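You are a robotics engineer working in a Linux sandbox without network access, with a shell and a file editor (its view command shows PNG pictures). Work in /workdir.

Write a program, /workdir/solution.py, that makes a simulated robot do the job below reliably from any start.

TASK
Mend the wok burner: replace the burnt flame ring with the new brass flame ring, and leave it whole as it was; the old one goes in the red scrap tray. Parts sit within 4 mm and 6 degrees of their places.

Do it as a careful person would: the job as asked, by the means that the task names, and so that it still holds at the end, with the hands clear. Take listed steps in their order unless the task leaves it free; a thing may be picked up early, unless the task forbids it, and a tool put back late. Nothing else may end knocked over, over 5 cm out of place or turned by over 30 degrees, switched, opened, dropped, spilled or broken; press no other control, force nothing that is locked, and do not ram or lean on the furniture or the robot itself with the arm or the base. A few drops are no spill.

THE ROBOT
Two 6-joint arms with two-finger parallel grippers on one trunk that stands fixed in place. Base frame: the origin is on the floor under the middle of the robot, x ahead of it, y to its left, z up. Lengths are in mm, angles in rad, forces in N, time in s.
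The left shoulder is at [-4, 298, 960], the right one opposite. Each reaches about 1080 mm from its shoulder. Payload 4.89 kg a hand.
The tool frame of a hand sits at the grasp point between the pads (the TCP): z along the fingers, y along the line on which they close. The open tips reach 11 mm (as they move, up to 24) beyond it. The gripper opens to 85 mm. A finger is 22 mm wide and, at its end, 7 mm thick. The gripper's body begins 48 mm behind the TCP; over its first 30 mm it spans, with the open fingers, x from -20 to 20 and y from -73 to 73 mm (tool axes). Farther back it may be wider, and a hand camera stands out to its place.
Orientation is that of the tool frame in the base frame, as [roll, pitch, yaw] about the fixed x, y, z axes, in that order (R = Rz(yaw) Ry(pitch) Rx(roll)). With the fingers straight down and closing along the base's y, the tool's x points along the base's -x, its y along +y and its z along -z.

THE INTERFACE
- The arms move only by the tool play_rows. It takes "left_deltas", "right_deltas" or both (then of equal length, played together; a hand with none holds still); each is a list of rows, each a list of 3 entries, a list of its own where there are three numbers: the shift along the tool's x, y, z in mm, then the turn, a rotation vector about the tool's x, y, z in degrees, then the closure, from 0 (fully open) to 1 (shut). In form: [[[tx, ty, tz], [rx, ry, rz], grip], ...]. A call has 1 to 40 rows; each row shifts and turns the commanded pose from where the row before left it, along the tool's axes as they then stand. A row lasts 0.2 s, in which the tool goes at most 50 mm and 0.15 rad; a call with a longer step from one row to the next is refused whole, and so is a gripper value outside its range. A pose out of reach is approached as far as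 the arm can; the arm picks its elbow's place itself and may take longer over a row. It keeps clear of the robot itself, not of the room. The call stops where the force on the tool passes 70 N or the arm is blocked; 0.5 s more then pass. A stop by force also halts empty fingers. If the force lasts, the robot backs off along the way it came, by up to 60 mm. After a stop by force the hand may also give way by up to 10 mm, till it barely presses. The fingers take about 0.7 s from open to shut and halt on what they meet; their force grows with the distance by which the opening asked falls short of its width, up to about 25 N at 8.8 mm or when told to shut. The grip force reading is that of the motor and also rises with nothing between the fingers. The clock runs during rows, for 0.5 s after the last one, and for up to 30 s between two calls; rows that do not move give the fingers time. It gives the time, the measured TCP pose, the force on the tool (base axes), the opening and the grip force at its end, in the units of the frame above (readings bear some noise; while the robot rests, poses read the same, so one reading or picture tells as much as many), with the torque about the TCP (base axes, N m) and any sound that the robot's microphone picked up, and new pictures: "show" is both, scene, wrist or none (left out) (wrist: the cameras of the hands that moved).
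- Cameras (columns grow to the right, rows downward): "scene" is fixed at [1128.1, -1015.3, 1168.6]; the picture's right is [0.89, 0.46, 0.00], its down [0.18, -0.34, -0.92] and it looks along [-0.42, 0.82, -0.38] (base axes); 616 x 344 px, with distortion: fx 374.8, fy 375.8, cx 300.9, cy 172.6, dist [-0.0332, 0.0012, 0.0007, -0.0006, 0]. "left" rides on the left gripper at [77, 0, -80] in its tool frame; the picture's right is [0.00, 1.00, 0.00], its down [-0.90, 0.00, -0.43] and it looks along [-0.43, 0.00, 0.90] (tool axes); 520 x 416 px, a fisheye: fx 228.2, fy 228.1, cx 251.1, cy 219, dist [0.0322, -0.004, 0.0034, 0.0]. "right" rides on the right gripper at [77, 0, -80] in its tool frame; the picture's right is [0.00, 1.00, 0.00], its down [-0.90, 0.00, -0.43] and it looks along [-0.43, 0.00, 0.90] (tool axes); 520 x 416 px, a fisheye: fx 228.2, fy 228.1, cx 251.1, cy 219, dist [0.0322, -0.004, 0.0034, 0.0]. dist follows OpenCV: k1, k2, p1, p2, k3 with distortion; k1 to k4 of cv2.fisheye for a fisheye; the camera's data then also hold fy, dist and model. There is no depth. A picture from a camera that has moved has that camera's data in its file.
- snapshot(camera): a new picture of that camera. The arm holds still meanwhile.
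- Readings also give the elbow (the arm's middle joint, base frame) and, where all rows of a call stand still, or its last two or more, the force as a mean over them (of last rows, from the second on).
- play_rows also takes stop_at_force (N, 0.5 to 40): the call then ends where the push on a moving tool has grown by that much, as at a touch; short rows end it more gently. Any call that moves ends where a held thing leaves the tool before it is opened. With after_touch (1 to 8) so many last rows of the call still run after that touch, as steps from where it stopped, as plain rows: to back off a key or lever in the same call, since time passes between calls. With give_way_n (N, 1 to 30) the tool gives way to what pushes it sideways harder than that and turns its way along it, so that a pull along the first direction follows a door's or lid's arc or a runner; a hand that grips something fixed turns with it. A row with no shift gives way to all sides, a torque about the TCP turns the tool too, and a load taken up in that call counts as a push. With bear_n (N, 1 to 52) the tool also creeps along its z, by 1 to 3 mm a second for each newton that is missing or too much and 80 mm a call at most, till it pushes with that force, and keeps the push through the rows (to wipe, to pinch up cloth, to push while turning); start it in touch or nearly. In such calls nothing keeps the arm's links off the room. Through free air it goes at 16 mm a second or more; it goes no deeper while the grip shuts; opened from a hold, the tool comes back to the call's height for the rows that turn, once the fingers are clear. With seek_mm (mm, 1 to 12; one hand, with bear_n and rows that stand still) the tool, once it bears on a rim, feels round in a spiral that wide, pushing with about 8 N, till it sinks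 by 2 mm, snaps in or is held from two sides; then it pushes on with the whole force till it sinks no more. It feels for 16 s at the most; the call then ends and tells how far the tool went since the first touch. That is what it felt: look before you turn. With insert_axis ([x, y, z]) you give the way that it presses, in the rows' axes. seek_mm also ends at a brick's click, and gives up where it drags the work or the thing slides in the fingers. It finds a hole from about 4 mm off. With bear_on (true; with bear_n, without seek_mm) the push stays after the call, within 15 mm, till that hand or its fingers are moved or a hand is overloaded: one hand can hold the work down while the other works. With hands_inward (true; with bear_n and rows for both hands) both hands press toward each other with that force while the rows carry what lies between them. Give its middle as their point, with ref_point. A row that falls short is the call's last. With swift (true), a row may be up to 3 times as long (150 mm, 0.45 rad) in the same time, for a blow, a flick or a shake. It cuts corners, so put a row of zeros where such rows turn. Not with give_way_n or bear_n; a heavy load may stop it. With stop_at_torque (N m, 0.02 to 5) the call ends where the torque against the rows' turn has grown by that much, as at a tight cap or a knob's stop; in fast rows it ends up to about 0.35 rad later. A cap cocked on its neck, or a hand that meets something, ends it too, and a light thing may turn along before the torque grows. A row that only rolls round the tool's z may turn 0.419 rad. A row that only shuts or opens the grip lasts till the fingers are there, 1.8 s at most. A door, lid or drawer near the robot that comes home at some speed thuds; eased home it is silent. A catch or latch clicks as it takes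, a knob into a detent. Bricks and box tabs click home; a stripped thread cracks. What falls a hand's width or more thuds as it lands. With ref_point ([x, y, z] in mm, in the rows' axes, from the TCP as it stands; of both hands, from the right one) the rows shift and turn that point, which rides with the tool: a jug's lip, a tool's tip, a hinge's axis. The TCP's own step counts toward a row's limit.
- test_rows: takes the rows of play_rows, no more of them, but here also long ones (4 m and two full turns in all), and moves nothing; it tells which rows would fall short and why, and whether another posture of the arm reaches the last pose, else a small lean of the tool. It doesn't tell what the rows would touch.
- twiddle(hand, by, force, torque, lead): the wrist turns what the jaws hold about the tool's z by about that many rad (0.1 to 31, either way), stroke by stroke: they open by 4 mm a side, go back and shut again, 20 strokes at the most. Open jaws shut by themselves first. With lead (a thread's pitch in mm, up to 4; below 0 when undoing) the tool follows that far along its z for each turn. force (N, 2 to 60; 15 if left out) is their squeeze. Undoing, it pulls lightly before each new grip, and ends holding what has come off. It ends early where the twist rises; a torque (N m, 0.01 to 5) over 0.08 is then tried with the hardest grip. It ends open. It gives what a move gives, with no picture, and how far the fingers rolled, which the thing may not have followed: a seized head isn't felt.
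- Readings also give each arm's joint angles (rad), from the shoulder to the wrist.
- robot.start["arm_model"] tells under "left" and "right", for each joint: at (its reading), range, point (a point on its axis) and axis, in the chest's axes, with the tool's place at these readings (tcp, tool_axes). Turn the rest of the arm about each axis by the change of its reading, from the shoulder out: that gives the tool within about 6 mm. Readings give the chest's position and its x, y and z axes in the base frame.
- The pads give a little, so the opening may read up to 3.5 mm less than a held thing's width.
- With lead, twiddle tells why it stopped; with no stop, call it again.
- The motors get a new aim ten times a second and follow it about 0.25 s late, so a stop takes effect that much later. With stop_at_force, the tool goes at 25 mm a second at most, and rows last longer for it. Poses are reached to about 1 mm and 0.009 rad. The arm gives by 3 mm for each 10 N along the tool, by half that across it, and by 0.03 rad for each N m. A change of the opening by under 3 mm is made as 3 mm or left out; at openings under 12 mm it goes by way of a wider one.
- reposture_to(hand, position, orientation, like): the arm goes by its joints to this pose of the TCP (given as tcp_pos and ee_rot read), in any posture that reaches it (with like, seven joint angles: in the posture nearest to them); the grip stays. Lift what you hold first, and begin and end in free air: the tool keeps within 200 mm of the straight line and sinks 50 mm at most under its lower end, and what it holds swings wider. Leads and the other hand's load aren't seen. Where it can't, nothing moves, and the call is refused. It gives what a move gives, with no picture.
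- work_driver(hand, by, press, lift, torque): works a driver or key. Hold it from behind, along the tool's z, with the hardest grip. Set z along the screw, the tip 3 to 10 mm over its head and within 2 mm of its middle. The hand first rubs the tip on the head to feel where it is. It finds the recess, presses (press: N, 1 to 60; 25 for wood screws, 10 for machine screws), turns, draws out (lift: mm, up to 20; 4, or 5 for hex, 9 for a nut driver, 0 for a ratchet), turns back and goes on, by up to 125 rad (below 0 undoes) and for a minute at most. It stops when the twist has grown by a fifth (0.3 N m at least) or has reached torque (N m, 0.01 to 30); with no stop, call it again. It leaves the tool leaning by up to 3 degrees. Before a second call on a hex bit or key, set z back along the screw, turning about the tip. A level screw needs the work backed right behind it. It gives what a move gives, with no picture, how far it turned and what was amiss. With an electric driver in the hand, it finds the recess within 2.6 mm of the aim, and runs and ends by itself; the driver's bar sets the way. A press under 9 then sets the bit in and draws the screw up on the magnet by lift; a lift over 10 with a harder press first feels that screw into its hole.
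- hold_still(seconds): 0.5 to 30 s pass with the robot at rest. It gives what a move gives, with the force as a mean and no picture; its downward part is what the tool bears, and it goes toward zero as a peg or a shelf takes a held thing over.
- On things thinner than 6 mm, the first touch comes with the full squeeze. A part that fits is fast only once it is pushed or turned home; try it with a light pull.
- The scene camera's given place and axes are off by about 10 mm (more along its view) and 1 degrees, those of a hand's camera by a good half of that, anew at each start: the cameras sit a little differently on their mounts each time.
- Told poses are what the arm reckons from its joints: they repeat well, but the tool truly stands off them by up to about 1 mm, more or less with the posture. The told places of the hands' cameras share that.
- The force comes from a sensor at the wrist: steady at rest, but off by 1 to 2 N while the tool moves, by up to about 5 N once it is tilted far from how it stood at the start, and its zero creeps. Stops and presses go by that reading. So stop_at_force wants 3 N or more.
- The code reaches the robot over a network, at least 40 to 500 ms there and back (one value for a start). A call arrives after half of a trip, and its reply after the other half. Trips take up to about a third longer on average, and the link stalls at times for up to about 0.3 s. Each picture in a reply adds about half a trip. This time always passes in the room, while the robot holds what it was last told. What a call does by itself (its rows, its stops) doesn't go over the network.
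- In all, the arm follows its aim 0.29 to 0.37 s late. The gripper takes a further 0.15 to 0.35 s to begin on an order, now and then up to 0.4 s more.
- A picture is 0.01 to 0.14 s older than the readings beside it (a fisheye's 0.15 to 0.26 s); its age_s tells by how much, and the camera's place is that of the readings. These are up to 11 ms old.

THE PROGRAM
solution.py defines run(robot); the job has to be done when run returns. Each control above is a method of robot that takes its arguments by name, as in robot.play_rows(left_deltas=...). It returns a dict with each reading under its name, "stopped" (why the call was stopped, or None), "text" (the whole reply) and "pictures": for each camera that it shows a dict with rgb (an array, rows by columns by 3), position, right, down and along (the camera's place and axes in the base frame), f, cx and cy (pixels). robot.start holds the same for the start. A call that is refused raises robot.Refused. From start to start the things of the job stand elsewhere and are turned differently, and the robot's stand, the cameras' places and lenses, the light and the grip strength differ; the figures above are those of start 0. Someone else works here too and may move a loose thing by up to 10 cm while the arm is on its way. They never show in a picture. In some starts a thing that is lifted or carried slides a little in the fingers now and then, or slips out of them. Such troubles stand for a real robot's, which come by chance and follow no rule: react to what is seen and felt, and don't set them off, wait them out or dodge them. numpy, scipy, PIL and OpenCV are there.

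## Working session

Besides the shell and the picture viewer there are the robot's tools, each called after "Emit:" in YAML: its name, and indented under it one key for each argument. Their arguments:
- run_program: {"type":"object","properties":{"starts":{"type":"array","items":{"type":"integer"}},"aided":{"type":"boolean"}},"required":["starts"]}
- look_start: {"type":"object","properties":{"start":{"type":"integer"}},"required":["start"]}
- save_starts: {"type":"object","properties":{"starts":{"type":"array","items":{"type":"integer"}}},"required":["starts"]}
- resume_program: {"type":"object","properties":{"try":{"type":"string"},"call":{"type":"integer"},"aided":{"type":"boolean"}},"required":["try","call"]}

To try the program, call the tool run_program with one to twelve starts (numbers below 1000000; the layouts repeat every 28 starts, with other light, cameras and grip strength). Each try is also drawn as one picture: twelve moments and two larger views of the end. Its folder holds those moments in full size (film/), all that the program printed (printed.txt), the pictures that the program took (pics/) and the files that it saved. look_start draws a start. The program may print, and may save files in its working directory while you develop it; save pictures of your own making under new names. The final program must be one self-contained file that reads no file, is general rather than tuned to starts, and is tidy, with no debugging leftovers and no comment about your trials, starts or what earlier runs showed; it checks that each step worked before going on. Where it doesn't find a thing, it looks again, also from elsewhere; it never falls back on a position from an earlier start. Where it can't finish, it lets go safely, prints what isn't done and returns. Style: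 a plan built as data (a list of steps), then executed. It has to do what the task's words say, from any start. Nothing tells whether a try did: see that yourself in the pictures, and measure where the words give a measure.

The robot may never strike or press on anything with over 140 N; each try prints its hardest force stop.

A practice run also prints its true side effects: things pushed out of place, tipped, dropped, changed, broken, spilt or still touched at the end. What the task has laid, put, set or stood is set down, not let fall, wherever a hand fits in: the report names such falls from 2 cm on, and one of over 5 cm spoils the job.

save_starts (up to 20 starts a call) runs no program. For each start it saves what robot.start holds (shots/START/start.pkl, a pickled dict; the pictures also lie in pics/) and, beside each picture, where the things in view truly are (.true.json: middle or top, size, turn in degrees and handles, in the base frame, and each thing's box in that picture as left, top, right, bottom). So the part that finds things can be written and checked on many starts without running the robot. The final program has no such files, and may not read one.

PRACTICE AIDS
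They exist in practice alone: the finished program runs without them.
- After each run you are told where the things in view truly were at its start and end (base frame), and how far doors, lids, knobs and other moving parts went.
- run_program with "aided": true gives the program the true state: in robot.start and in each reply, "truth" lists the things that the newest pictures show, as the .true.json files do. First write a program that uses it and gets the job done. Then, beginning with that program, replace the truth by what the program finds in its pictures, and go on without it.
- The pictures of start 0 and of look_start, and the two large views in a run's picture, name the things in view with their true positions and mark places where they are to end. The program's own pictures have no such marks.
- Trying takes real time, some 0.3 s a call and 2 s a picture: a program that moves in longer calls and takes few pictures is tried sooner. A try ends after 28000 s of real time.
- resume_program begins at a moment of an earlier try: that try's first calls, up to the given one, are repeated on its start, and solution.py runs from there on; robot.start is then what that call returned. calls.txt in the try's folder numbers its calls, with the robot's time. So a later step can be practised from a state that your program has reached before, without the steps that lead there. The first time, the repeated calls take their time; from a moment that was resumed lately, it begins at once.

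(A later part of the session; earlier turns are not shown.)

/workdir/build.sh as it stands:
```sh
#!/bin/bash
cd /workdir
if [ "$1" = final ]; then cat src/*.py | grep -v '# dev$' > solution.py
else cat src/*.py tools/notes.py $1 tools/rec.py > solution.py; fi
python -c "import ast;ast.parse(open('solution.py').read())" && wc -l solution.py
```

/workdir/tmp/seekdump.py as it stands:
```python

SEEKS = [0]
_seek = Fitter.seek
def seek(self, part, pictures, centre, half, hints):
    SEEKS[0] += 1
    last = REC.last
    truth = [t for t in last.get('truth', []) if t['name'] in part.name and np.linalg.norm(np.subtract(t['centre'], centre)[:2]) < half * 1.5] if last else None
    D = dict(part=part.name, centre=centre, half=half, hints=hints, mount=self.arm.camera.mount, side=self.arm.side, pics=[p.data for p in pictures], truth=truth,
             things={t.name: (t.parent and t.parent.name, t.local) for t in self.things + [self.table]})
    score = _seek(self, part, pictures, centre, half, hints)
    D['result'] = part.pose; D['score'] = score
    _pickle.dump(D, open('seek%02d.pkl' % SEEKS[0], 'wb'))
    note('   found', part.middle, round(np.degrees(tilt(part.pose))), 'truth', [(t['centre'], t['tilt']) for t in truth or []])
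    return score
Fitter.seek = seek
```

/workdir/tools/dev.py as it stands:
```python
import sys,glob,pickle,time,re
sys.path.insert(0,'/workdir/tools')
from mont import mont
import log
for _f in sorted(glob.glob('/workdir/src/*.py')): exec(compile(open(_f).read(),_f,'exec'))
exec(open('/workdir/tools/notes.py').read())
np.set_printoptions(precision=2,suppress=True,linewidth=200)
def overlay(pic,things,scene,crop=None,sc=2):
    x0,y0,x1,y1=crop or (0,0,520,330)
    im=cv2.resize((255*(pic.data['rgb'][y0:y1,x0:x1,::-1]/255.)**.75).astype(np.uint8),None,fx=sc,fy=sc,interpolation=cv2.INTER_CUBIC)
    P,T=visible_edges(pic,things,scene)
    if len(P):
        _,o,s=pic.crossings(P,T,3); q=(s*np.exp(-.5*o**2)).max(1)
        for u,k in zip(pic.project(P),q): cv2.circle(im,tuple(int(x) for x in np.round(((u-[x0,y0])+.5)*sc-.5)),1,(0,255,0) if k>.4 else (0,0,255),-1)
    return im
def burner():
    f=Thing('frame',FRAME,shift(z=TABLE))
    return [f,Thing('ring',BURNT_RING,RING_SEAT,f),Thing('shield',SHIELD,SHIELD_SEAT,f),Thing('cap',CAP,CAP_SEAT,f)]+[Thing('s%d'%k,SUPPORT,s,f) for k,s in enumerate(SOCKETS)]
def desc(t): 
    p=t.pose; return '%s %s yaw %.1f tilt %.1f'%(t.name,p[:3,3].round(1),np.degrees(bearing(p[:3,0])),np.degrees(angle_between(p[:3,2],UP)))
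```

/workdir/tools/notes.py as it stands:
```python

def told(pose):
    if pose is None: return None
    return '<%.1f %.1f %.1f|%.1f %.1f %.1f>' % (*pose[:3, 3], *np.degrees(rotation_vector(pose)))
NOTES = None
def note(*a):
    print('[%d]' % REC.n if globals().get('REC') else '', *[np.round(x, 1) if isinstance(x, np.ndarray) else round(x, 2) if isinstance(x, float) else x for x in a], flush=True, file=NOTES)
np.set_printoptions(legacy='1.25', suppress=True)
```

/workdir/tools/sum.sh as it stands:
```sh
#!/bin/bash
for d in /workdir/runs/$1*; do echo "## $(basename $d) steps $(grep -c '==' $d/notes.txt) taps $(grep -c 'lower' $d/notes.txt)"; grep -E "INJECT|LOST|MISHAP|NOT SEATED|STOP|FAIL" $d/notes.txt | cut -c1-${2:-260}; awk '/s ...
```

```bash
cd /workdir; tools/sum.sh 032; grep -n -B4 -A25 LOST runs/032_start32/notes.txt | grep -v '    try' | cut -c1-200; cat tmp/drop.py tmp/drop2.py
```

```text
## 032_start28 steps 18 taps 12
## 032_start29 steps 18 taps 12
## 032_start30 steps 18 taps 12
## 032_start31 steps 18 taps 14
## 032_start32 steps 18 taps 12
[131] 257.4 STOP ['stopped in row 7 (left hand): the held thing left the tool; the commanded pose is now the measured one']
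[132] LOST burnt flame ring 0.0 [909.9 317.2 871.2]
[132] MISHAP the burnt flame ring has slipped
## 032_start33 steps 18 taps 12
[152] MISHAP the brass flame ring is not where it should be
## 032_start34 steps 18 taps 12
## 032_start35 steps 18 taps 12
78-[125] confirm burnt flame ring 0.71 <0.4 -0.2 0.1|-0.4 0.2 -0.0>
79-[125] take burnt flame ring [-1.   0.6] 26 -0.06
80-[129] grip 24.8 [ 0.8  2.9 -3.8] <-1.2 1.4 -0.9|-0.1 -0.1 -0.1> [ 0.  0. 30.]
81-[131] 257.4 STOP ['stopped in row 7 (left hand): the held thing left the tool; the commanded pose is now the measured one']
82:[132] LOST burnt flame ring 0.0 [909.9 317.2 871.2]
83-[132] MISHAP the burnt flame ring has slipped
84-[141] track burner frame 0.75 <-0.2 -0.2 -0.2|-0.0 -0.1 0.1>
85-[141] track wind shield 0.66 <-0.3 0.8 -0.0|0.1 -0.1 -0.0>
86-[141] track burner cap 0.69 <-1.0 0.2 -0.5|-0.0 0.0 0.0>
87-[141] track slotted block 0.86 <0.7 -0.2 -0.2|0.0 -0.0 0.2>
88-[141] track brass flame ring 0.79 <-0.4 -0.3 -0.4|-0.0 0.0 -0.0>
89-[141] track scrap tray 0.85 <0.4 0.4 -1.0|0.0 0.0 -0.3>
90-[141] track leaflet 0.76 <0.3 1.5 0.4|-0.1 -0.2 0.2>

# dev: lets parts fall on the way, and saves what the search gets
import random as _random
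DROP = dict(armed=False, fitter=None, n=0, rng=None)
_play, _take, _seek, _look, _do = Arm.play, Fitter.take, Fitter.seek, Arm.look, Fitter.do
def play(self, poses, **options):
    f = DROP['fitter']
    if f and f.load and DROP['armed'] and not options and len(poses) >= 5 and np.linalg.norm((poses[-1] - self.aim)[:2, 3]) > DROP['least']:
        DROP['armed'] = False
        k = DROP['rng'].randrange(2, len(poses) - 1)
        closure = [1.0] * k + [1 - (f.grasp.width + 7) / 85] * 4
        chunk = (poses + poses[-1:] * 4)[:k + 4]
        steps = [inverse(a) @ b for a, b in zip([self.aim, *chunk], chunk)]
        rows = [[s[:3, 3].tolist(), np.degrees(rotation_vector(s)).tolist(), c] for s, c in zip(steps, closure)]
        self.reading = self.robot.play_rows(**{self.side + '_deltas': rows[:40]})
        self.aim = self.measured
        note('INJECT drop', f.load.name, self.aim[:3, 3])
        _play(self, [self.aim] * 3); _play(self, [self.aim])
        return False
    return _play(self, poses, **options)
def do(self, step):
    DROP['fitter'] = self
    if DROP['rng'] is None:
        DROP['rng'] = _random.Random(int(self.frame.pose[0, 3] * 1000)); DROP['skip'] = DROP['rng'].random() < SKIP
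    DROP['armed'] = DROP['rng'].random() < (0.0 if DROP['skip'] and step.place in self.slots else CHANCE)
    DROP['least'] = 20 if DROP['rng'].random() < 0.2 else 60
    DROP['skip_used'] = True
    return _do(self, step)
def look(self):
    p = _look(self); return p
def seek(self, part, pictures, centre, half, hints):
    DROP['n'] += 1
    last = REC.last
    truth = [t for t in last.get('truth', []) if t['name'] in part.name and np.linalg.norm(np.subtract(t['centre'], centre)[:2]) < half * 1.5] if last else None
    D = dict(part=part.name, centre=centre, half=half, hints=hints, mount=self.arm.camera.mount, side=self.arm.side, pics=[p.data for p in pictures], truth=truth,
             things={t.name: (t.parent and t.parent.name, t.local) for t in self.things + [self.table]})
    score = _seek(self, part, pictures, centre, half, hints)
    D['result'] = part.pose; D['score'] = score
    _pickle.dump(D, open('seek%02d.pkl' % DROP['n'], 'wb'))
    note('   found', part.middle, round(np.degrees(tilt(part.pose))), 'truth', [(t['centre'], t['tilt']) for t in truth or []])
    return score
Arm.play, Fitter.seek, Fitter.do = play, seek, do
SKIP, CHANCE = 0.3, 0.45

# dev: lets a support fall into the shield once on the way out and once on the way back
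import random as _random
DROP = dict(done=set(), rng=None)
_line_up = Fitter.line_up
def line_up(self, place):
    DROP['rng'] = DROP['rng'] or _random.Random(int(self.frame.pose[0, 3] * 1000))
    rng = DROP['rng']
    back = place in self.sockets and self.brass_ring.parent is self.frame
    key = (back, self.load.name)
    if self.load.shape is SUPPORT and key not in DROP['done'] and key in ((False, 'pan support 3'), (True, 'pan support 3'), (True, 'pan support 2')):
        DROP['done'].add(key)
        if key != (False, 'pan support 3') or rng.random() < 0.6:
            a = rng.uniform(0, 6.28); r = rng.uniform(52, 68)
            at = self.frame.pose[:3, 3] + (r * np.cos(a), r * np.sin(a), 0)
            self.travel(shift(at[0], at[1], TABLE + 185) @ placed((0, 0, 0), self.arm.aim[:3, :3]))
            self.arm.set_opening(self.grasp.width + 7); self.arm.rest()
            note('INJECT drop', self.load.name, self.arm.aim[:3, 3])
            self.arm.set_opening(0)
            self.check_hold()
    return _line_up(self, place)
Fitter.line_up = line_up
```

View /workdir/runs/032_start32/film.png

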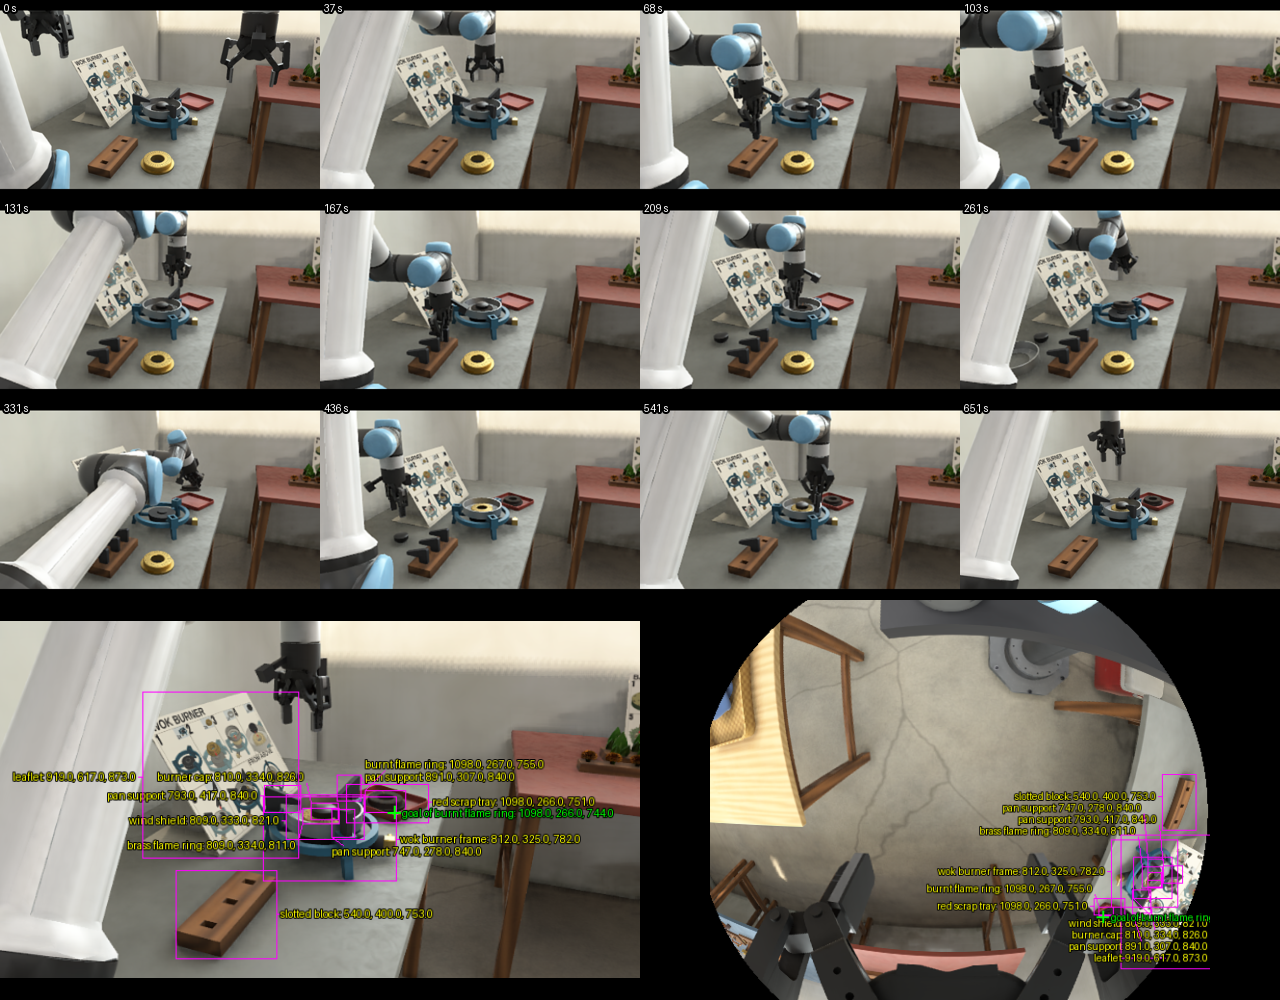

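```bash
cd /workdir; ./build.sh "tmp/seekdump.py tmp/drop2.py"
```

```text
1877 solution.py
```

Emit:
run_program:
  starts: [6,17,3,10]
  aided: true

```text
start 6: the program ran to its end; ended at 1269 s after 454 calls; force stops 0; side effects: none; picture: runs/033_start6/film.png
truly, at the start (base frame, mm): wok burner frame middle [784.0, -341.0, 782.0], turned -47.0 degrees; wind shield middle [790.0, -334.0, 821.0], turned -47.0 degrees; brass flame ring middle [506.0, -227.0, 751.0], turned 176.0 degrees; burner cap middle [790.0, -334.0, 826.0], turned -47.0 degrees; pan support middle [852.0, -277.0, 840.0], turned 43.0 degrees; pan support middle [709.0, -310.0, 840.0], turned 163.0 degrees; pan support middle [809.0, -417.0, 840.0], turned -77.0 degrees; burnt flame ring middle [790.0, -334.0, 811.0], turned -47.0 degrees; red scrap tray top [968.0, -530.0, 744.0], turned -13.0 degrees; slotted block middle [629.0, -134.0, 753.0], turned -45.0 degrees
truly, at the end (base frame, mm): wok burner frame middle [784.0, -341.0, 782.0], turned -47.0 degrees; wind shield middle [789.0, -334.0, 821.0], turned -52.0 degrees; brass flame ring middle [790.0, -333.0, 811.0], turned 174.0 degrees; burner cap middle [791.0, -334.0, 826.0], turned -51.0 degrees; pan support middle [616.0, -147.0, 782.0], turned 45.0 degrees; pan support middle [736.0, 159.0, 746.0], turned 63.0 degrees; pan support middle [810.0, -416.0, 840.0], turned -79.0 degrees; burnt flame ring middle [970.0, -530.0, 755.0], turned -43.0 degrees; red scrap tray top [968.0, -530.0, 744.0], turned -13.0 degrees; slotted block middle [629.0, -134.0, 753.0], turned -45.0 degrees
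Trying again, as the burner cap has slipped.
Trying again, as the pan support 3 has slipped.
Trying again, as the wind shield is not where it should be.
Trying again, as the pan support 2 has slipped.
Trying again, as the pan support 2 is not where it should be.
Stopped: the fingers cannot get at the pan support 2. Not done: put the pan support 2 back in its socket; put the pan support 1 back in its socket.
real 1656 cpu 216 calls 454

start 17: the program ran to its end; ended at 1085 s after 463 calls; force stops 0; side effects: none; picture: runs/033_start17/film.png
truly, at the start (base frame, mm): wok burner frame middle [808.0, -269.0, 782.0], turned -61.0 degrees; wind shield middle [816.0, -265.0, 821.0], turned -61.0 degrees; brass flame ring middle [635.0, -112.0, 751.0], turned -54.0 degrees; burner cap middle [816.0, -265.0, 826.0], turned -61.0 degrees; pan support middle [890.0, -223.0, 840.0], turned 29.0 degrees; pan support middle [743.0, -221.0, 840.0], turned 149.0 degrees; pan support middle [815.0, -349.0, 840.0], turned -91.0 degrees; burnt flame ring middle [816.0, -265.0, 811.0], turned -61.0 degrees; red scrap tray top [1064.0, -389.0, 744.0], turned -53.0 degrees; slotted block middle [700.0, 7.0, 753.0], turned -45.0 degrees
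truly, at the end (base frame, mm): wok burner frame middle [808.0, -269.0, 782.0], turned -61.0 degrees; wind shield middle [817.0, -264.0, 821.0], turned -67.0 degrees; brass flame ring middle [817.0, -266.0, 811.0], turned -56.0 degrees; burner cap middle [815.0, -265.0, 826.0], turned -62.0 degrees; pan support middle [890.0, -223.0, 840.0], turned 30.0 degrees; pan support middle [744.0, -221.0, 840.0], turned 150.0 degrees; pan support middle [815.0, -350.0, 840.0], turned -91.0 degrees; burnt flame ring middle [1051.0, -388.0, 755.0], turned -68.0 degrees; red scrap tray top [1064.0, -389.0, 744.0], turned -53.0 degrees; leaflet middle [1013.0, 16.0, 873.0], turned -44.0 degrees; red scrap tray middle [1064.0, -389.0, 751.0], turned -53.0 degrees; slotted block middle [700.0, 7.0, 753.0], turned -45.0 degrees
Trying again, as the pan support 3 has slipped.
Trying again, as the pan support 3 has slipped.
Trying again, as the pan support 2 has slipped.
real 1517 cpu 222 calls 463

start 3: the program ran to its end; ended at 1817 s after 823 calls; force stops 0; side effects: none; picture: runs/033_start3/film.png
truly, at the start (base frame, mm): wok burner frame middle [801.0, 242.0, 782.0], turned 13.0 degrees; wind shield middle [799.0, 251.0, 821.0], turned 13.0 degrees; brass flame ring middle [506.0, 175.0, 751.0], turned -119.0 degrees; burner cap middle [799.0, 251.0, 826.0], turned 13.0 degrees; pan support middle [781.0, 333.0, 840.0], turned 103.0 degrees; pan support middle [737.0, 194.0, 840.0], turned -137.0 degrees; pan support middle [880.0, 226.0, 840.0], turned -17.0 degrees; burnt flame ring middle [799.0, 251.0, 811.0], turned 13.0 degrees; red scrap tray top [1100.0, 292.0, 744.0], turned -10.0 degrees; slotted block middle [540.0, 350.0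, 753.0], turned 0.0 degrees
truly, at the end (base frame, mm): wok burner frame middle [801.0, 242.0, 782.0], turned 13.0 degrees; wind shield middle [798.0, 250.0, 821.0], turned 16.0 degrees; brass flame ring middle [799.0, 250.0, 811.0], turned -122.0 degrees; burner cap middle [799.0, 251.0, 826.0], turned 13.0 degrees; pan support middle [781.0, 333.0, 840.0], turned 103.0 degrees; pan support middle [737.0, 193.0, 840.0], turned -137.0 degrees; pan support middle [880.0, 225.0, 840.0], turned -16.0 degrees; burnt flame ring middle [1095.0, 293.0, 755.0], turned -3.0 degrees; red scrap tray top [1100.0, 292.0, 744.0], turned -10.0 degrees; leaflet middle [787.0, 591.0, 873.0], turned 16.0 degrees; slotted block middle [538.0, 350.0, 753.0], turned 0.0 degrees; red scrap tray middle [1100.0, 292.0, 751.0], turned -10.0 degrees
Trying again, as the pan support 3 has slipped.
Trying again, as the pan support 3 does not go down into its place.
Trying again, as the pan support 3 has slipped.
Trying again, as the pan support 2 has slipped.
real 2492 cpu 263 calls 823

start 10: the program ran to its end; ended at 1115 s after 464 calls; force stops 0; side effects: none; picture: runs/033_start10/film.png
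truly, at the start (base frame, mm): wok burner frame middle [848.0, -232.0, 782.0], turned -59.0 degrees; wind shield middle [856.0, -227.0, 821.0], turned -59.0 degrees; brass flame ring middle [593.0, -84.0, 751.0], turned 169.0 degrees; burner cap middle [856.0, -227.0, 826.0], turned -59.0 degrees; pan support middle [928.0, -184.0, 840.0], turned 31.0 degrees; pan support middle [782.0, -186.0, 840.0], turned 151.0 degrees; pan support middle [857.0, -312.0, 840.0], turned -89.0 degrees; burnt flame ring middle [856.0, -227.0, 811.0], turned -59.0 degrees; red scrap tray top [1001.0, -483.0, 744.0], turned -34.0 degrees; slotted block middle [700.0, 7.0, 753.0], turned -45.0 degrees
truly, at the end (base frame, mm): wok burner frame middle [848.0, -232.0, 782.0], turned -59.0 degrees; wind shield middle [857.0, -227.0, 821.0], turned -62.0 degrees; brass flame ring middle [856.0, -228.0, 811.0], turned 170.0 degrees; burner cap middle [856.0, -228.0, 826.0], turned -59.0 degrees; pan support middle [929.0, -184.0, 840.0], turned 31.0 degrees; pan support middle [782.0, -185.0, 840.0], turned 151.0 degrees; pan support middle [856.0, -312.0, 840.0], turned -89.0 degrees; burnt flame ring middle [1002.0, -482.0, 755.0], turned -78.0 degrees; red scrap tray top [1001.0, -483.0, 744.0], turned -34.0 degrees; leaflet middle [1122.0, -38.0, 873.0], turned -39.0 degrees; red scrap tray middle [1001.0, -483.0, 751.0], turned -34.0 degrees; slotted block middle [700.0, 7.0, 753.0], turned -45.0 degrees
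Trying again, as the pan support 3 has slipped.
Trying again, as the pan support 3 has slipped.
Trying again, as the pan support 2 has slipped.
real 1522 cpu 169 calls 464
```

```bash
cd /workdir; grep -n -A70 'INJECT drop pan support 2' runs/033_start6/notes.txt | grep -v '    try' | cut -c1-220; echo; grep -n -A14 'LOST burner cap' runs/033_start6/notes.txt | grep -v '    try' | cut -c1-200
```

```text
347:[384] INJECT drop pan support 2 [ 796.4 -398.8  925. ]
348-[386] LOST pan support 2 0.0 [ 800.  -395.3  891.8]
349-[386] MISHAP the pan support 2 has slipped
350-[395] track burner frame 0.73 <0.3 -0.2 0.4|0.0 0.1 0.2>
351-[395] track slotted block 0.84 <-0.5 -0.0 -0.1|-0.0 0.0 -0.1>
352-[395] track scrap tray 0.83 <-0.0 0.6 0.0|-0.1 -0.0 0.2>
353-[395] track leaflet 0.71 <-0.3 -0.4 0.1|0.0 -0.0 0.0>
382-[395] seek pan support 2 119 0.61 table <790.1 -391.6 848.3|69.2 -39.3 63.4>
383-[395]    found [ 785.2 -411.7  835. ] 75 truth [([783.0, -412.0, 834.0], 75), ([809.0, -416.0, 840.0], 0)]
393-[403] seek pan support 2 173 0.66 table <790.0 -391.6 847.8|69.2 -39.2 63.4>
394-[403]    found [ 785.1 -411.7  834.6] 75 truth [([783.0, -412.0, 834.0], 75), ([809.0, -416.0, 840.0], 0)]
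395-[403] route None None None
396-[407] confirm pan support 2 0.77 <-0.4 -0.7 -0.0|-0.1 -0.1 -0.2>
397-[407] take pan support 2 None 65 -0.01
398-[411] grip 64.7 [ 0.3 -0.3  0. ] <0.7 0.4 0.7|0.0 0.2 -0.1> [ 0.  0. 30.]
399-[412] route None None None
400-[426] track burner frame 0.7 <1.0 1.5 -0.2|-0.0 -0.1 -0.4>
401-[426] track slotted block 0.89 <0.9 0.6 -0.3|0.0 -0.0 0.0>
402-[426] track scrap tray 0.58 <-2.3 1.7 -1.0|-0.0 0.0 -0.1>
403-[426] track leaflet 0.65 <0.1 1.3 -1.6|0.2 0.1 0.4>
411-[426] seek pan support 2 241 0.7 None <683.3 127.2 746.2|81.1 46.4 46.4>
412-[426]    found [686.5 102.8 746.2] 90 truth [([685.0, 102.0, 746.0], 90)]

69:[105] LOST burner cap 0.0 [ 791.8 -334.2  852.9]
70-[105] MISHAP the burner cap has slipped
71-[114] track burner frame 0.78 <0.3 0.0 -0.1|0.0 -0.2 0.0>
72-[114] track slotted block 0.81 <-0.4 -0.4 -0.4|0.0 0.0 -0.1>
73-[114] track brass flame ring 0.85 <-0.1 0.1 0.0|0.0 0.0 0.0>
74-[114] track scrap tray 0.82 <-0.5 0.2 0.7|0.1 0.0 -0.2>
75-[114] track leaflet 0.72 <0.0 0.9 0.9|-0.0 -0.1 -0.1>
```

View /workdir/runs/033_start6/film.png

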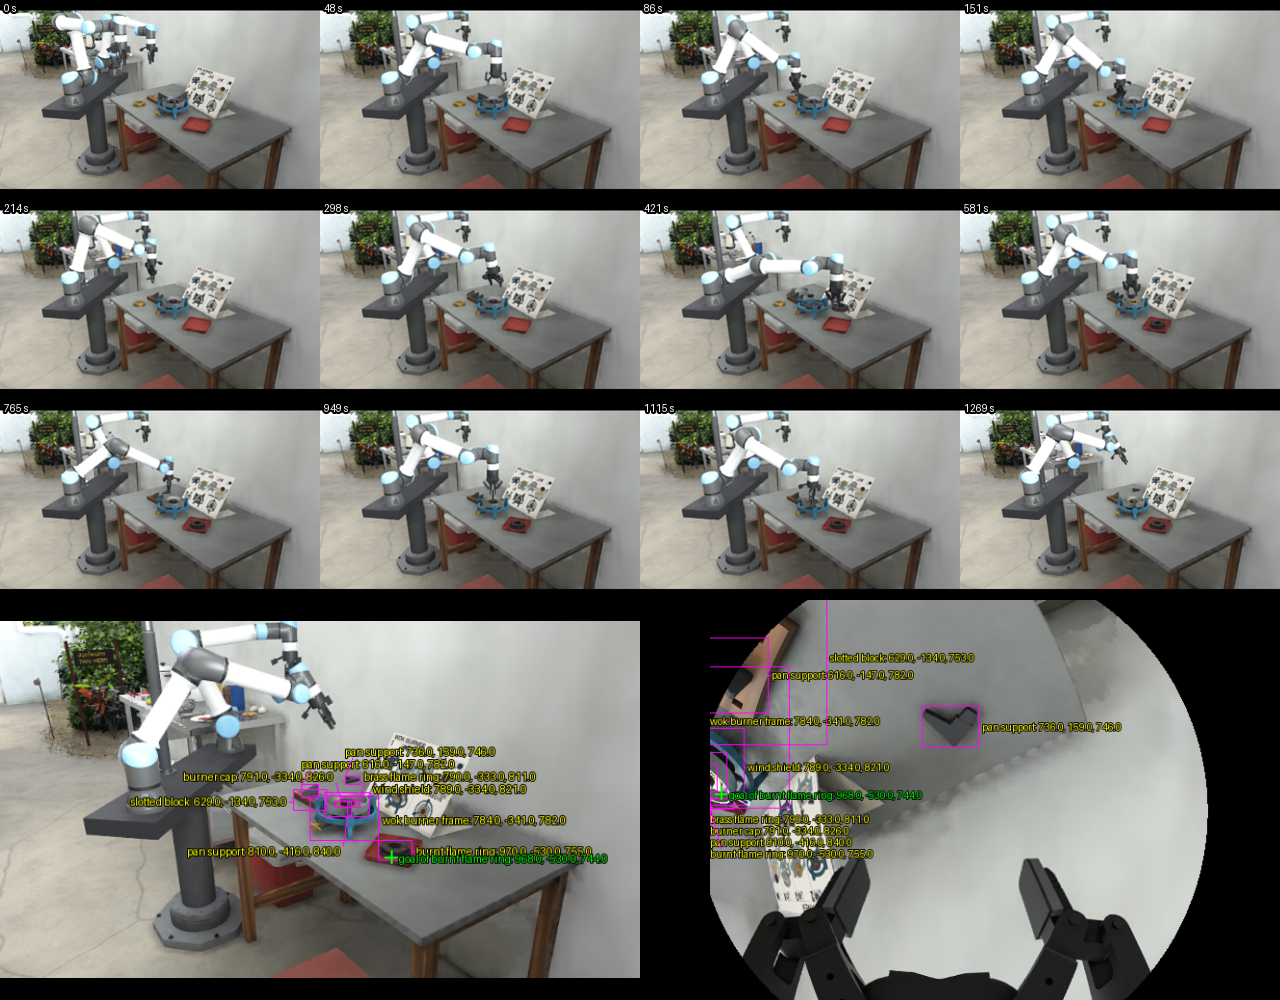

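```bash
cd /workdir; sed -n '412,$p' runs/033_start6/notes.txt | grep -v '    try' | cut -c1-220; grep -n 'search table' runs/033_start6/notes.txt; grep -v '    try' runs/033_start3/notes.txt | grep -E 'route|MISHAP|take|found|==|lower' | cut -c1-150 | head -120
```

```text
[426]    found [686.5 102.8 746.2] 90 truth [([685.0, 102.0, 746.0], 90)]
[434] seek pan support 2 253 0.67 None <683.1 126.9 746.1|81.0 46.6 46.6>
[434]    found [686.4 102.5 746.1] 90 truth [([685.0, 102.0, 746.0], 90)]
[434] route on the table [-1.6  1.   1.6  4. ] <693.4 93.0 745.9|90.0 0.0 0.0>
[436] confirm pan support 2 0.01 <0.9 -0.1 -0.2|-0.0 0.5 -0.0>
[436] MISHAP the pan support 2 is not where it should be
[445] track slotted block 0.88 <0.0 0.0 -0.1|-0.0 0.0 -0.0>
[445] track scrap tray 0.62 <-2.3 0.8 0.2|0.0 -0.0 -0.3>
[445] track leaflet 0.64 <-0.1 -0.5 -0.1|0.0 -0.0 0.1>
[445] seek pan support 2 243 0.69 None <732.9 184.7 745.9|79.9 49.2 49.2>
[445]    found [737.7 160.5 745.9] 90 truth [([736.0, 159.0, 746.0], 90)]
[453] seek pan support 2 316 0.74 None <732.7 184.4 746.2|79.9 49.2 49.2>
[453]    found [737.5 160.2 746.2] 90 truth [([736.0, 159.0, 746.0], 90)]
[453] route None None None
[453] FAIL the fingers cannot get at the pan support 2
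9:[9] search table [0.65, 0.31, 0.4, 0.35] <879.3 -282.5 739.5|0.1 -0.1 -45.0>
[15] == put the pan support 1 in the slotted block
[15] route in the slotted block [3.1 0. ] <0.0 0.0 27.0|0.0 0.0 0.0>
[17] take pan support 1 [3.1 0. ] 12 -1.35
[34] lower (0, 0) -0.0 F [0.5 0.1 0.1] at [-0.  -0.1 -0.4]
[37] == put the pan support 2 in the slotted block
[37] route in the slotted block [3.1 0. ] <0.0 -65.0 27.0|0.0 0.0 0.0>
[41] take pan support 2 [3.1 0. ] 12 0.75
[60] lower (0, 0) 0.6 F [ 0.2 -0.3 -0.5] at [-0.1  0.4  0.2]
[63] == put the pan support 3 in the slotted block
[63] route in the slotted block [0. 0.] <0.0 65.0 27.0|0.0 0.0 0.0>
[67] take pan support 3 [0. 0.] 12 -0.3
[79] MISHAP the pan support 3 has slipped
[88]    found [761.2 318.6 836. ] 26 truth [([762.0, 319.0, 836.0], 26)]
[96]    found [761.4 318.5 836.6] 26 truth [([762.0, 319.0, 836.0], 26)]
[96] route in the slotted block [-1.6 -1.   0.7  4. ] <0.0 65.0 27.0|0.0 0.0 0.0>
[100] take pan support 3 [-1.6 -1.   0.7  4. ] 72 -1.82
[117] lower (0, 0) 19.0 F [ 0.1 -0.5  2.2] at [-0.9 -0.6 18.6]
[129] lower (0, 0.9) 18.3 F [ 0.4 -0.8  0.1] at [-0.3  0.8 17.9]
[140] lower (0, -0.9) 18.9 F [ 0.4 -0.   2.8] at [-0.6 -1.2 18.5]
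[152] lower (2.5, 0) 20.1 F [-0.4 -0.7  1.6] at [ 2.5  0.  19.7]
[163] lower (-2.5, 0) 20.1 F [0.4 1.  1.6] at [-2.9 -0.7 19.7]
[174] lower (0, 1.8) 17.4 F [-0.5  0.3  2.4] at [-0.1  1.3 17.1]
[175] lower (0, 1.8) 16.6 F [ 0.7  1.3 -1.9] at [-0.7  1.8 16.3]
[186] lower (0, -1.8) 18.6 F [-0.5  0.3  2.5] at [ 0.5 -2.3 18.2]
[197] lower (2.5, 1) 18.6 F [ 0.   0.1 -0.3] at [ 2.1  0.4 18.2]
[210] lower (-2.5, -1) 18.6 F [ 0.6 -0.2  2.9] at [-2.4 -0.9 18.2]
[221] lower (2.5, -1) 18.2 F [-0.2  0.2  2.8] at [ 3.1 -1.4 17.8]
[232] lower (-2.5, 1) 17.5 F [0.5 1.4 0.1] at [-1.9  1.6 17.1]
[233] lower (-2.5, 1) -5.0 F [ 0.4 -2.9 11.1] at [-2.6  0.8 -1.2]
[244] lower (5, 0) 18.7 F [0.3 1.1 0.8] at [ 5.7  0.2 18.4]
[256] lower (-5, 0) 18.5 F [ 0.1 -1.   0.5] at [-4.6 -0.2 18.1]
[257] MISHAP the pan support 3 does not go down into its place
[260] route None None None
[270]    found [419.  538.7 745.9] 90 truth [([538.0, 369.0, 782.0], 0), ([473.0, 369.0, 782.0], 0), ([419.0, 539.0, 746.0], 90)]
[278]    found [419.  539.2 746.2] 90 truth [([419.0, 539.0, 746.0], 90)]
[278] route on the table [-1.6 -1.   1.6  4. ] <406.3 547.1 745.9|-41.8 100.8 -100.8>
[280] take pan support 3 [-1.6 -1.   1.6  4. ] 72 0.55
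[292] lower (0, 0) 1.9 F [-0.  -0.5  0.7] at [-0.3 -1.5  0.3]
[295] route back in its socket [-1.6 -1.   0.8  4. ] <-52.0 90.1 85.0|0.0 0.0 120.0>
[297] take pan support 3 [-1.6 -1.   0.8  4. ] 72 2.36
[313] lower (0, 0) 17.9 F [-0.1 -0.1  1.9] at [ 0.6 -0.8 17.5]
[314] lower (0, 0) 17.6 F [0.2 0.8 0.1] at [ 0.1 -0.6 17.2]
[326] lower (0, 0.9) 17.5 F [-0.5 -0.5  2.9] at [ 0.4  0.4 17.1]
[327] lower (0, 0.9) 17.3 F [-0.   0.7  0.9] at [ 0.2  0.3 16.9]
[339] lower (0, -0.9) 17.6 F [-0.1  0.8  1.8] at [ 0.2 -1.4 17.3]
[340] lower (0, -0.9) 17.5 F [0.3 0.2 1. ] at [ 0.  -1.7 17.2]
[351] lower (2.5, 0) 18.1 F [0.3 0.6 2.4] at [ 3.2 -0.5 17.7]
[362] lower (-2.5, 0) 17.6 F [-0.4  0.1  2.6] at [-2.5 -0.9 17.3]
[363] lower (-2.5, 0) 17.4 F [-0.   0.7  0.4] at [-2.7 -0.3 17.1]
[376] lower (0, 1.8) 17.4 F [-0.6  0.4  2.4] at [ 0.   1.3 17. ]
[377] lower (0, 1.8) 17.2 F [0.  0.9 0.5] at [-0.2  1.4 16.8]
[388] lower (0, -1.8) 11.6 F [ 0.9  0.4 -0.9] at [-0.3 -1.2 11.3]
[389] lower (0, -1.8) -5.0 F [-1.4  2.6 11.2] at [-0.3 -1.2 -1.4]
[402] lower (2.5, 1) 17.2 F [-0.5  0.2  1.8] at [ 1.7  1.9 16.8]
[403] lower (2.5, 1) 16.9 F [ 0.   0.8 -0.6] at [ 1.5  2.3 16.5]
[414] lower (-2.5, -1) -0.2 F [1.1 0.2 0.1] at [-1.4 -0.8 -0.6]
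[417] route in the slotted block [3.1 0. ] <0.0 65.0 27.0|0.0 0.0 0.0>
[421] take pan support 3 [3.1 0. ] 12 0.74
[438] lower (0, 0) 0.3 F [ 0.5  0.3 -0.1] at [-0.2  0.1 -0.1]
[441] == put the burner cap aside
[441] route aside [0] <470.7 520.2 749.0|0.0 0.0 0.0>
[443] take burner cap [0] 52 1.54
[457] lower (0, 0) 0.8 F [-0.4 -0.4  1.6] at [ 0.1 -0.4  0.4]
[460] == put the wind shield aside
[460] route aside [-1  0] <340.4 180.3 740.0|0.0 0.0 0.0>
[462] take wind shield [-1  0] 5 1.27
[476] lower (0, 0) 0.7 F [-0.5  0.   2.5] at [-0.7 -0.3  0.3]
[479] == put the burnt flame ring in the scrap tray
[479] route in the scrap tray [-1.   0.6] <-0.1 0.0 4.0|0.0 0.0 0.0>
[481] take burnt flame ring [-1.   0.6] 26 0.49
[497] lower (0, 0) 1.5 F [0.2 0.2 2.5] at [-0.5 -0.6  1.2]
[500] == put the brass flame ring on the burner
[500] route on the burner [1 0] <0.0 0.0 60.0|0.0 0.0 0.0>
[504] take brass flame ring [1 0] 26 0.26
[520] lower (0, 0) 0.5 F [ 0.5 -0.7  3. ] at [ 0.3 -0.7  0.2]
[523] == put the wind shield back on the burner
[523] route back on the burner [1 0] <0.0 0.0 66.2|0.0 0.0 0.0>
[527] take wind shield [1 0] 5 0.26
[542] lower (0, 0) 0.5 F [-0.3  0.3  1.9] at [-0.1  0.3  0.1]
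[545] == put the burner cap back on the burner
[545] route back on the burner [0] <0.0 0.0 82.0|0.0 0.0 0.0>
[549] take burner cap [0] 52 0.27
[564] lower (0, 0) 0.5 F [-0.8 -0.2  3. ] at [ 0.3 -0.5  0.1]
[567] == put the pan support 3 back in its socket
[567] route back in its socket [0. 0.] <-52.0 -90.1 85.0|-0.0 -0.0 -120.0>
[571] take pan support 3 [0. 0.] 12 -1.57
[583] MISHAP the pan support 3 has slipped
[592]    found [990.4 311.4 745.9] 90 truth [([991.0, 312.0, 746.0], 90)]
[600]    found [990.7 312.  746. ] 90 truth [([991.0, 312.0, 746.0], 90)]
[600] route None None None
[602] take pan support 3 None 15 1.21
[607] route on the table None <450.1 565.3 745.9|90.0 0.0 0.0>
[616] lower (0, 0) 1.1 F [-0.2 -2.6  0.2] at [-0.5  0.8 -0.3]
[619] route on the table [ 1.6 -1.   1.6  4. ] <433.8 574.6 745.9|84.9 35.2 35.2>
[621] take pan support 3 [ 1.6 -1.   1.6  4. ] 72 1.57
[633] lower (0, 0) 1.3 F [-0.4  0.1  1.1] at [0.1 1.  0.4]
[636] route in the slotted block [ 1.6 -1.   0.8  4. ] <0.0 65.0 27.0|0.0 0.0 0.0>
[638] take pan support 3 [ 1.6 -1.   0.8  4. ] 72 2.34
[656] lower (0, 0) 0.1 F [-0.1 -0.9  2.8] at [-0.5  0.5 -0.2]
[659] route back on the burner [1 0] <0.0 0.0 66.2|0.0 0.0 0.0>
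[661] take wind shield [1 0] 5 -0.02
[677] lower (0, 0) 0.4 F [-0.7 -0.4  2. ] at [-0.2 -0.3 -0. ]
[680] route back in its socket [0. 0.] <-52.0 -90.1 85.0|-0.0 -0.0 -120.0>
[684] take pan support 3 [0. 0.] 12 -1.56
[699] lower (0, 0) 0.1 F [-0.6 -0.3  1.2] at [ 0.4  0.6 -0.3]
[702] == put the pan support 2 back in its socket
[702] route back in its socket [3.1 0. ] <-52.0 90.1 85.0|0.0 0.0 120.0>
[706] take pan support 2 [3.1 0. ] 12 1.59
[718] MISHAP the pan support 2 has slipped
[727]    found [764.5 234.5 836.4] 24 truth [([765.0, 234.0, 836.0], 24), ([880.0, 225.0, 840.0], 0)]
[735]    found [764.7 234.6 836.5] 24 truth [([765.0, 234.0, 836.0], 24)]
[735] route None None None
[737] take pan support 2 None 13 1.55
[742] route on the table None <455.3 530.2 760.6|0.0 -36.7 0.0>
[751] lower (0, 0) 2.0 F [-0.   0.2  0.8] at [1.3 0.  1.1]
[754] route back in its socket [3.1 0.3] <-52.0 90.1 85.0|0.0 0.0 120.0>
[758] take pan support 2 [3.1 0.3] 12 3.11
[773] lower (0, 0) 0.1 F [-0.6  0.3 -0.1] at [ 0.   0.2 -0.3]
[776] == put the pan support 1 back in its socket
[776] route back in its socket [3.1 0. ] <104.0 0.0 85.0|0.0 0.0 0.0>
```

```bash
cd /workdir; grep -E "is not where it should be|has been moved" runs/*/notes.txt | cut -c1-140; echo; grep -h 'route aside' runs/03[12]*/notes.txt | cut -c1-100 | head -40; cat tmp/sk.py
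```

```text
runs/020_start24/notes.txt:[108] MISHAP the pan support 2 is not where it should be
runs/021_start49/notes.txt:[294] MISHAP the scrap tray has been moved
runs/022_start1/notes.txt:[34] MISHAP the slotted block has been moved
runs/022_start1/notes.txt:[74] MISHAP the slotted block has been moved
runs/022_start1/notes.txt:[111] MISHAP the slotted block has been moved
runs/022_start1/notes.txt:[194] MISHAP the brass flame ring is not where it should be
runs/022_start1/notes.txt:[238] MISHAP the wind shield is not where it should be
runs/022_start1/notes.txt:[355] MISHAP the slotted block has been moved
runs/022_start1/notes.txt:[362] MISHAP the pan support 1 is not where it should be
runs/022_start12/notes.txt:[34] MISHAP the slotted block has been moved
runs/022_start12/notes.txt:[60] MISHAP the burner frame has been moved
runs/022_start12/notes.txt:[93] MISHAP the burner frame has been moved
runs/022_start12/notes.txt:[164] MISHAP the burner frame has been moved
runs/022_start12/notes.txt:[192] MISHAP the brass flame ring is not where it should be
runs/022_start12/notes.txt:[263] MISHAP the burner cap is not where it should be
runs/022_start12/notes.txt:[308] MISHAP the slotted block has been moved
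runs/022_start12/notes.txt:[377] MISHAP the slotted block has been moved
runs/022_start25/notes.txt:[34] MISHAP the slotted block has been moved
runs/022_start25/notes.txt:[128] MISHAP the burner frame has been moved
runs/022_start25/notes.txt:[177] MISHAP the scrap tray has been moved
runs/022_start25/notes.txt:[246] MISHAP the burner cap is not where it should be
runs/022_start25/notes.txt:[317] MISHAP the slotted block has been moved
runs/022_start26/notes.txt:[46] MISHAP the slotted block has been moved
runs/022_start26/notes.txt:[83] MISHAP the slotted block has been moved
runs/022_start26/notes.txt:[226] MISHAP the brass flame ring is not where it should be
runs/022_start26/notes.txt:[269] MISHAP the wind shield is not where it should be
runs/022_start26/notes.txt:[377] MISHAP the slotted block has been moved
runs/022_start26/notes.txt:[388] MISHAP the slotted block has been moved
runs/022_start27/notes.txt:[84] MISHAP the slotted block has been moved
runs/022_start27/notes.txt:[157] MISHAP the scrap tray has been moved
runs/022_start27/notes.txt:[207] MISHAP the wind shield is not where it should be
runs/022_start27/notes.txt:[255] MISHAP the burner cap is not where it should be
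runs/022_start5/notes.txt:[34] MISHAP the slotted block has been moved
runs/022_start5/notes.txt:[71] MISHAP the slotted block has been moved
runs/022_start5/notes.txt:[96] MISHAP the burner frame has been moved
runs/022_start5/notes.txt:[165] MISHAP the burner frame has been moved
runs/022_start5/notes.txt:[193] MISHAP the brass flame ring is not where it should be
runs/022_start5/notes.txt:[300] MISHAP the burner frame has been moved
runs/022_start5/notes.txt:[468] MISHAP the pan support 1 is not where it should be
runs/022_start7/notes.txt:[34] MISHAP the slotted block has been moved
runs/022_start7/notes.txt:[73] MISHAP the slotted block has been moved
runs/022_start7/notes.txt:[110] MISHAP the slotted block has been moved
runs/022_start7/notes.txt:[195] MISHAP the scrap tray has been moved
runs/022_start7/notes.txt:[302] MISHAP the slotted block has been moved
runs/022_start7/notes.txt:[357] MISHAP the slotted block has been moved
runs/023_start0/notes.txt:[70] MISHAP the pan support 1 is not where it should be
runs/023_start8/notes.txt:[390] MISHAP the slotted block has been moved
runs/029_start9/notes.txt:[331] MISHAP the burner cap is not where it should be
runs/030_start4/notes.txt:[276] MISHAP the pan support 3 is not where it should be
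runs/031_start1019/notes.txt:[153] MISHAP the brass flame ring is not where it should be
runs/031_start1066/notes.txt:[151] MISHAP the brass flame ring is not where it should be
runs/032_start33/notes.txt:[152] MISHAP the brass flame ring is not where it should be
runs/033_start6/notes.txt:[331] MISHAP the wind shield is not where it should be
runs/033_start6/notes.txt:[436] MISHAP the pan support 2 is not where it should be

[87] route aside [0] <376.6 230.6 749.0|0.0 0.0 0.0>
[106] route aside [-1  0] <336.9 620.6 740.0|0.0 0.0 0.0>
[86] route aside [0] <757.3 -48.9 749.0|0.0 0.0 0.0>
[105] route aside [-1  0] <658.3 50.1 740.0|0.0 0.0 0.0>
[87] route aside [0] <723.4 -15.1 749.0|0.0 0.0 0.0>
[106] route aside [-1  0] <610.4 70.0 740.0|0.0 0.0 0.0>
[90] route aside [0] <601.7 519.2 749.0|0.0 0.0 0.0>
[109] route aside [-1  0] <461.7 519.2 740.0|0.0 0.0 0.0>
[88] route aside [0] <599.8 499.7 749.0|0.0 0.0 0.0>
[107] route aside [-1  0] <459.8 509.9 740.0|0.0 0.0 0.0>
[85] route aside [0] <737.2 -28.8 749.0|0.0 0.0 0.0>
[104] route aside [1 0] <638.4 70.3 740.0|0.0 0.0 0.0>
[86] route aside [0] <758.1 -51.2 749.0|0.0 0.0 0.0>
[105] route aside [-1  0] <666.3 55.0 740.0|0.0 0.0 0.0>
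[88] route aside [0] <496.7 26.9 749.0|0.0 0.0 0.0>
[107] route aside [-1  0] <553.2 154.2 740.0|0.0 0.0 0.0>
[85] route aside [0] <496.1 57.8 749.0|0.0 0.0 0.0>
[104] route aside [-1  0] <574.3 177.7 740.0|0.0 0.0 0.0>
[89] route aside [0] <462.7 571.2 749.0|0.0 0.0 0.0>
[108] route aside [1 0] <372.7 271.2 740.0|0.0 0.0 0.0>
[87] route aside [0] <494.9 29.2 749.0|0.0 0.0 0.0>
[106] route aside [1 0] <551.8 156.4 740.0|0.0 0.0 0.0>
[87] route aside [0] <470.4 520.3 749.0|0.0 0.0 0.0>
[106] route aside [1 0] <340.8 180.1 740.0|0.0 0.0 0.0>
[85] route aside [0] <590.7 570.1 749.0|0.0 0.0 0.0>
[104] route aside [-1  0] <450.7 570.2 740.0|0.0 0.0 0.0>
[89] route aside [0] <757.9 -52.8 749.0|0.0 0.0 0.0>
[108] route aside [-1  0] <666.2 53.5 740.0|0.0 0.0 0.0>
[86] route aside [0] <722.7 -13.4 749.0|0.0 0.0 0.0>
[105] route aside [-1  0] <609.7 71.6 740.0|0.0 0.0 0.0>
[85] route aside [0] <687.6 21.0 749.0|0.0 0.0 0.0>
[104] route aside [-1  0] <419.0 -106.6 740.0|0.0 0.0 0.0>
import sys; sys.path.insert(0,'/workdir/tools')
from dev import *
import dev
class R: pass
def state(run_,n):
    R.start=pickle.load(open('/workdir/runs/%s/log.pkl'%run_,'rb'))[2]
    D=pickle.load(open('/workdir/runs/%s/seek%02d.pkl'%(run_,n),'rb'))
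    f=Fitter(R); f.arm=f.arms[D['side']=='right']; f.arm.camera.mount=D['mount']
    by={t.name:t for t in f.things+[f.table]}
    for k,(p,l) in D['things'].items(): by[k].parent=by.get(p); by[k].local=l
    pics=[Picture(d,f.arm.camera,85) for d in D['pics']]
    f.arm.aim=pics[-1].tool
    return f,by[D['part']],pics,D
def crop(p,c,h=70):
    u=np.clip(p.project(np.array(c,float)),h,(520-h,416-h)).astype(int); return (u[0]-h,u[1]-h,u[0]+h,u[1]+h)
def plain(p,c,h=70,sc=2.2):
    x0,y0,x1,y1=crop(p,c,h)
    return cv2.resize((255*(p.data['rgb'][y0:y1,x0:x1,::-1]/255.)**.7).astype(np.uint8),None,fx=sc,fy=sc,interpolation=cv2.INTER_CUBIC)
```

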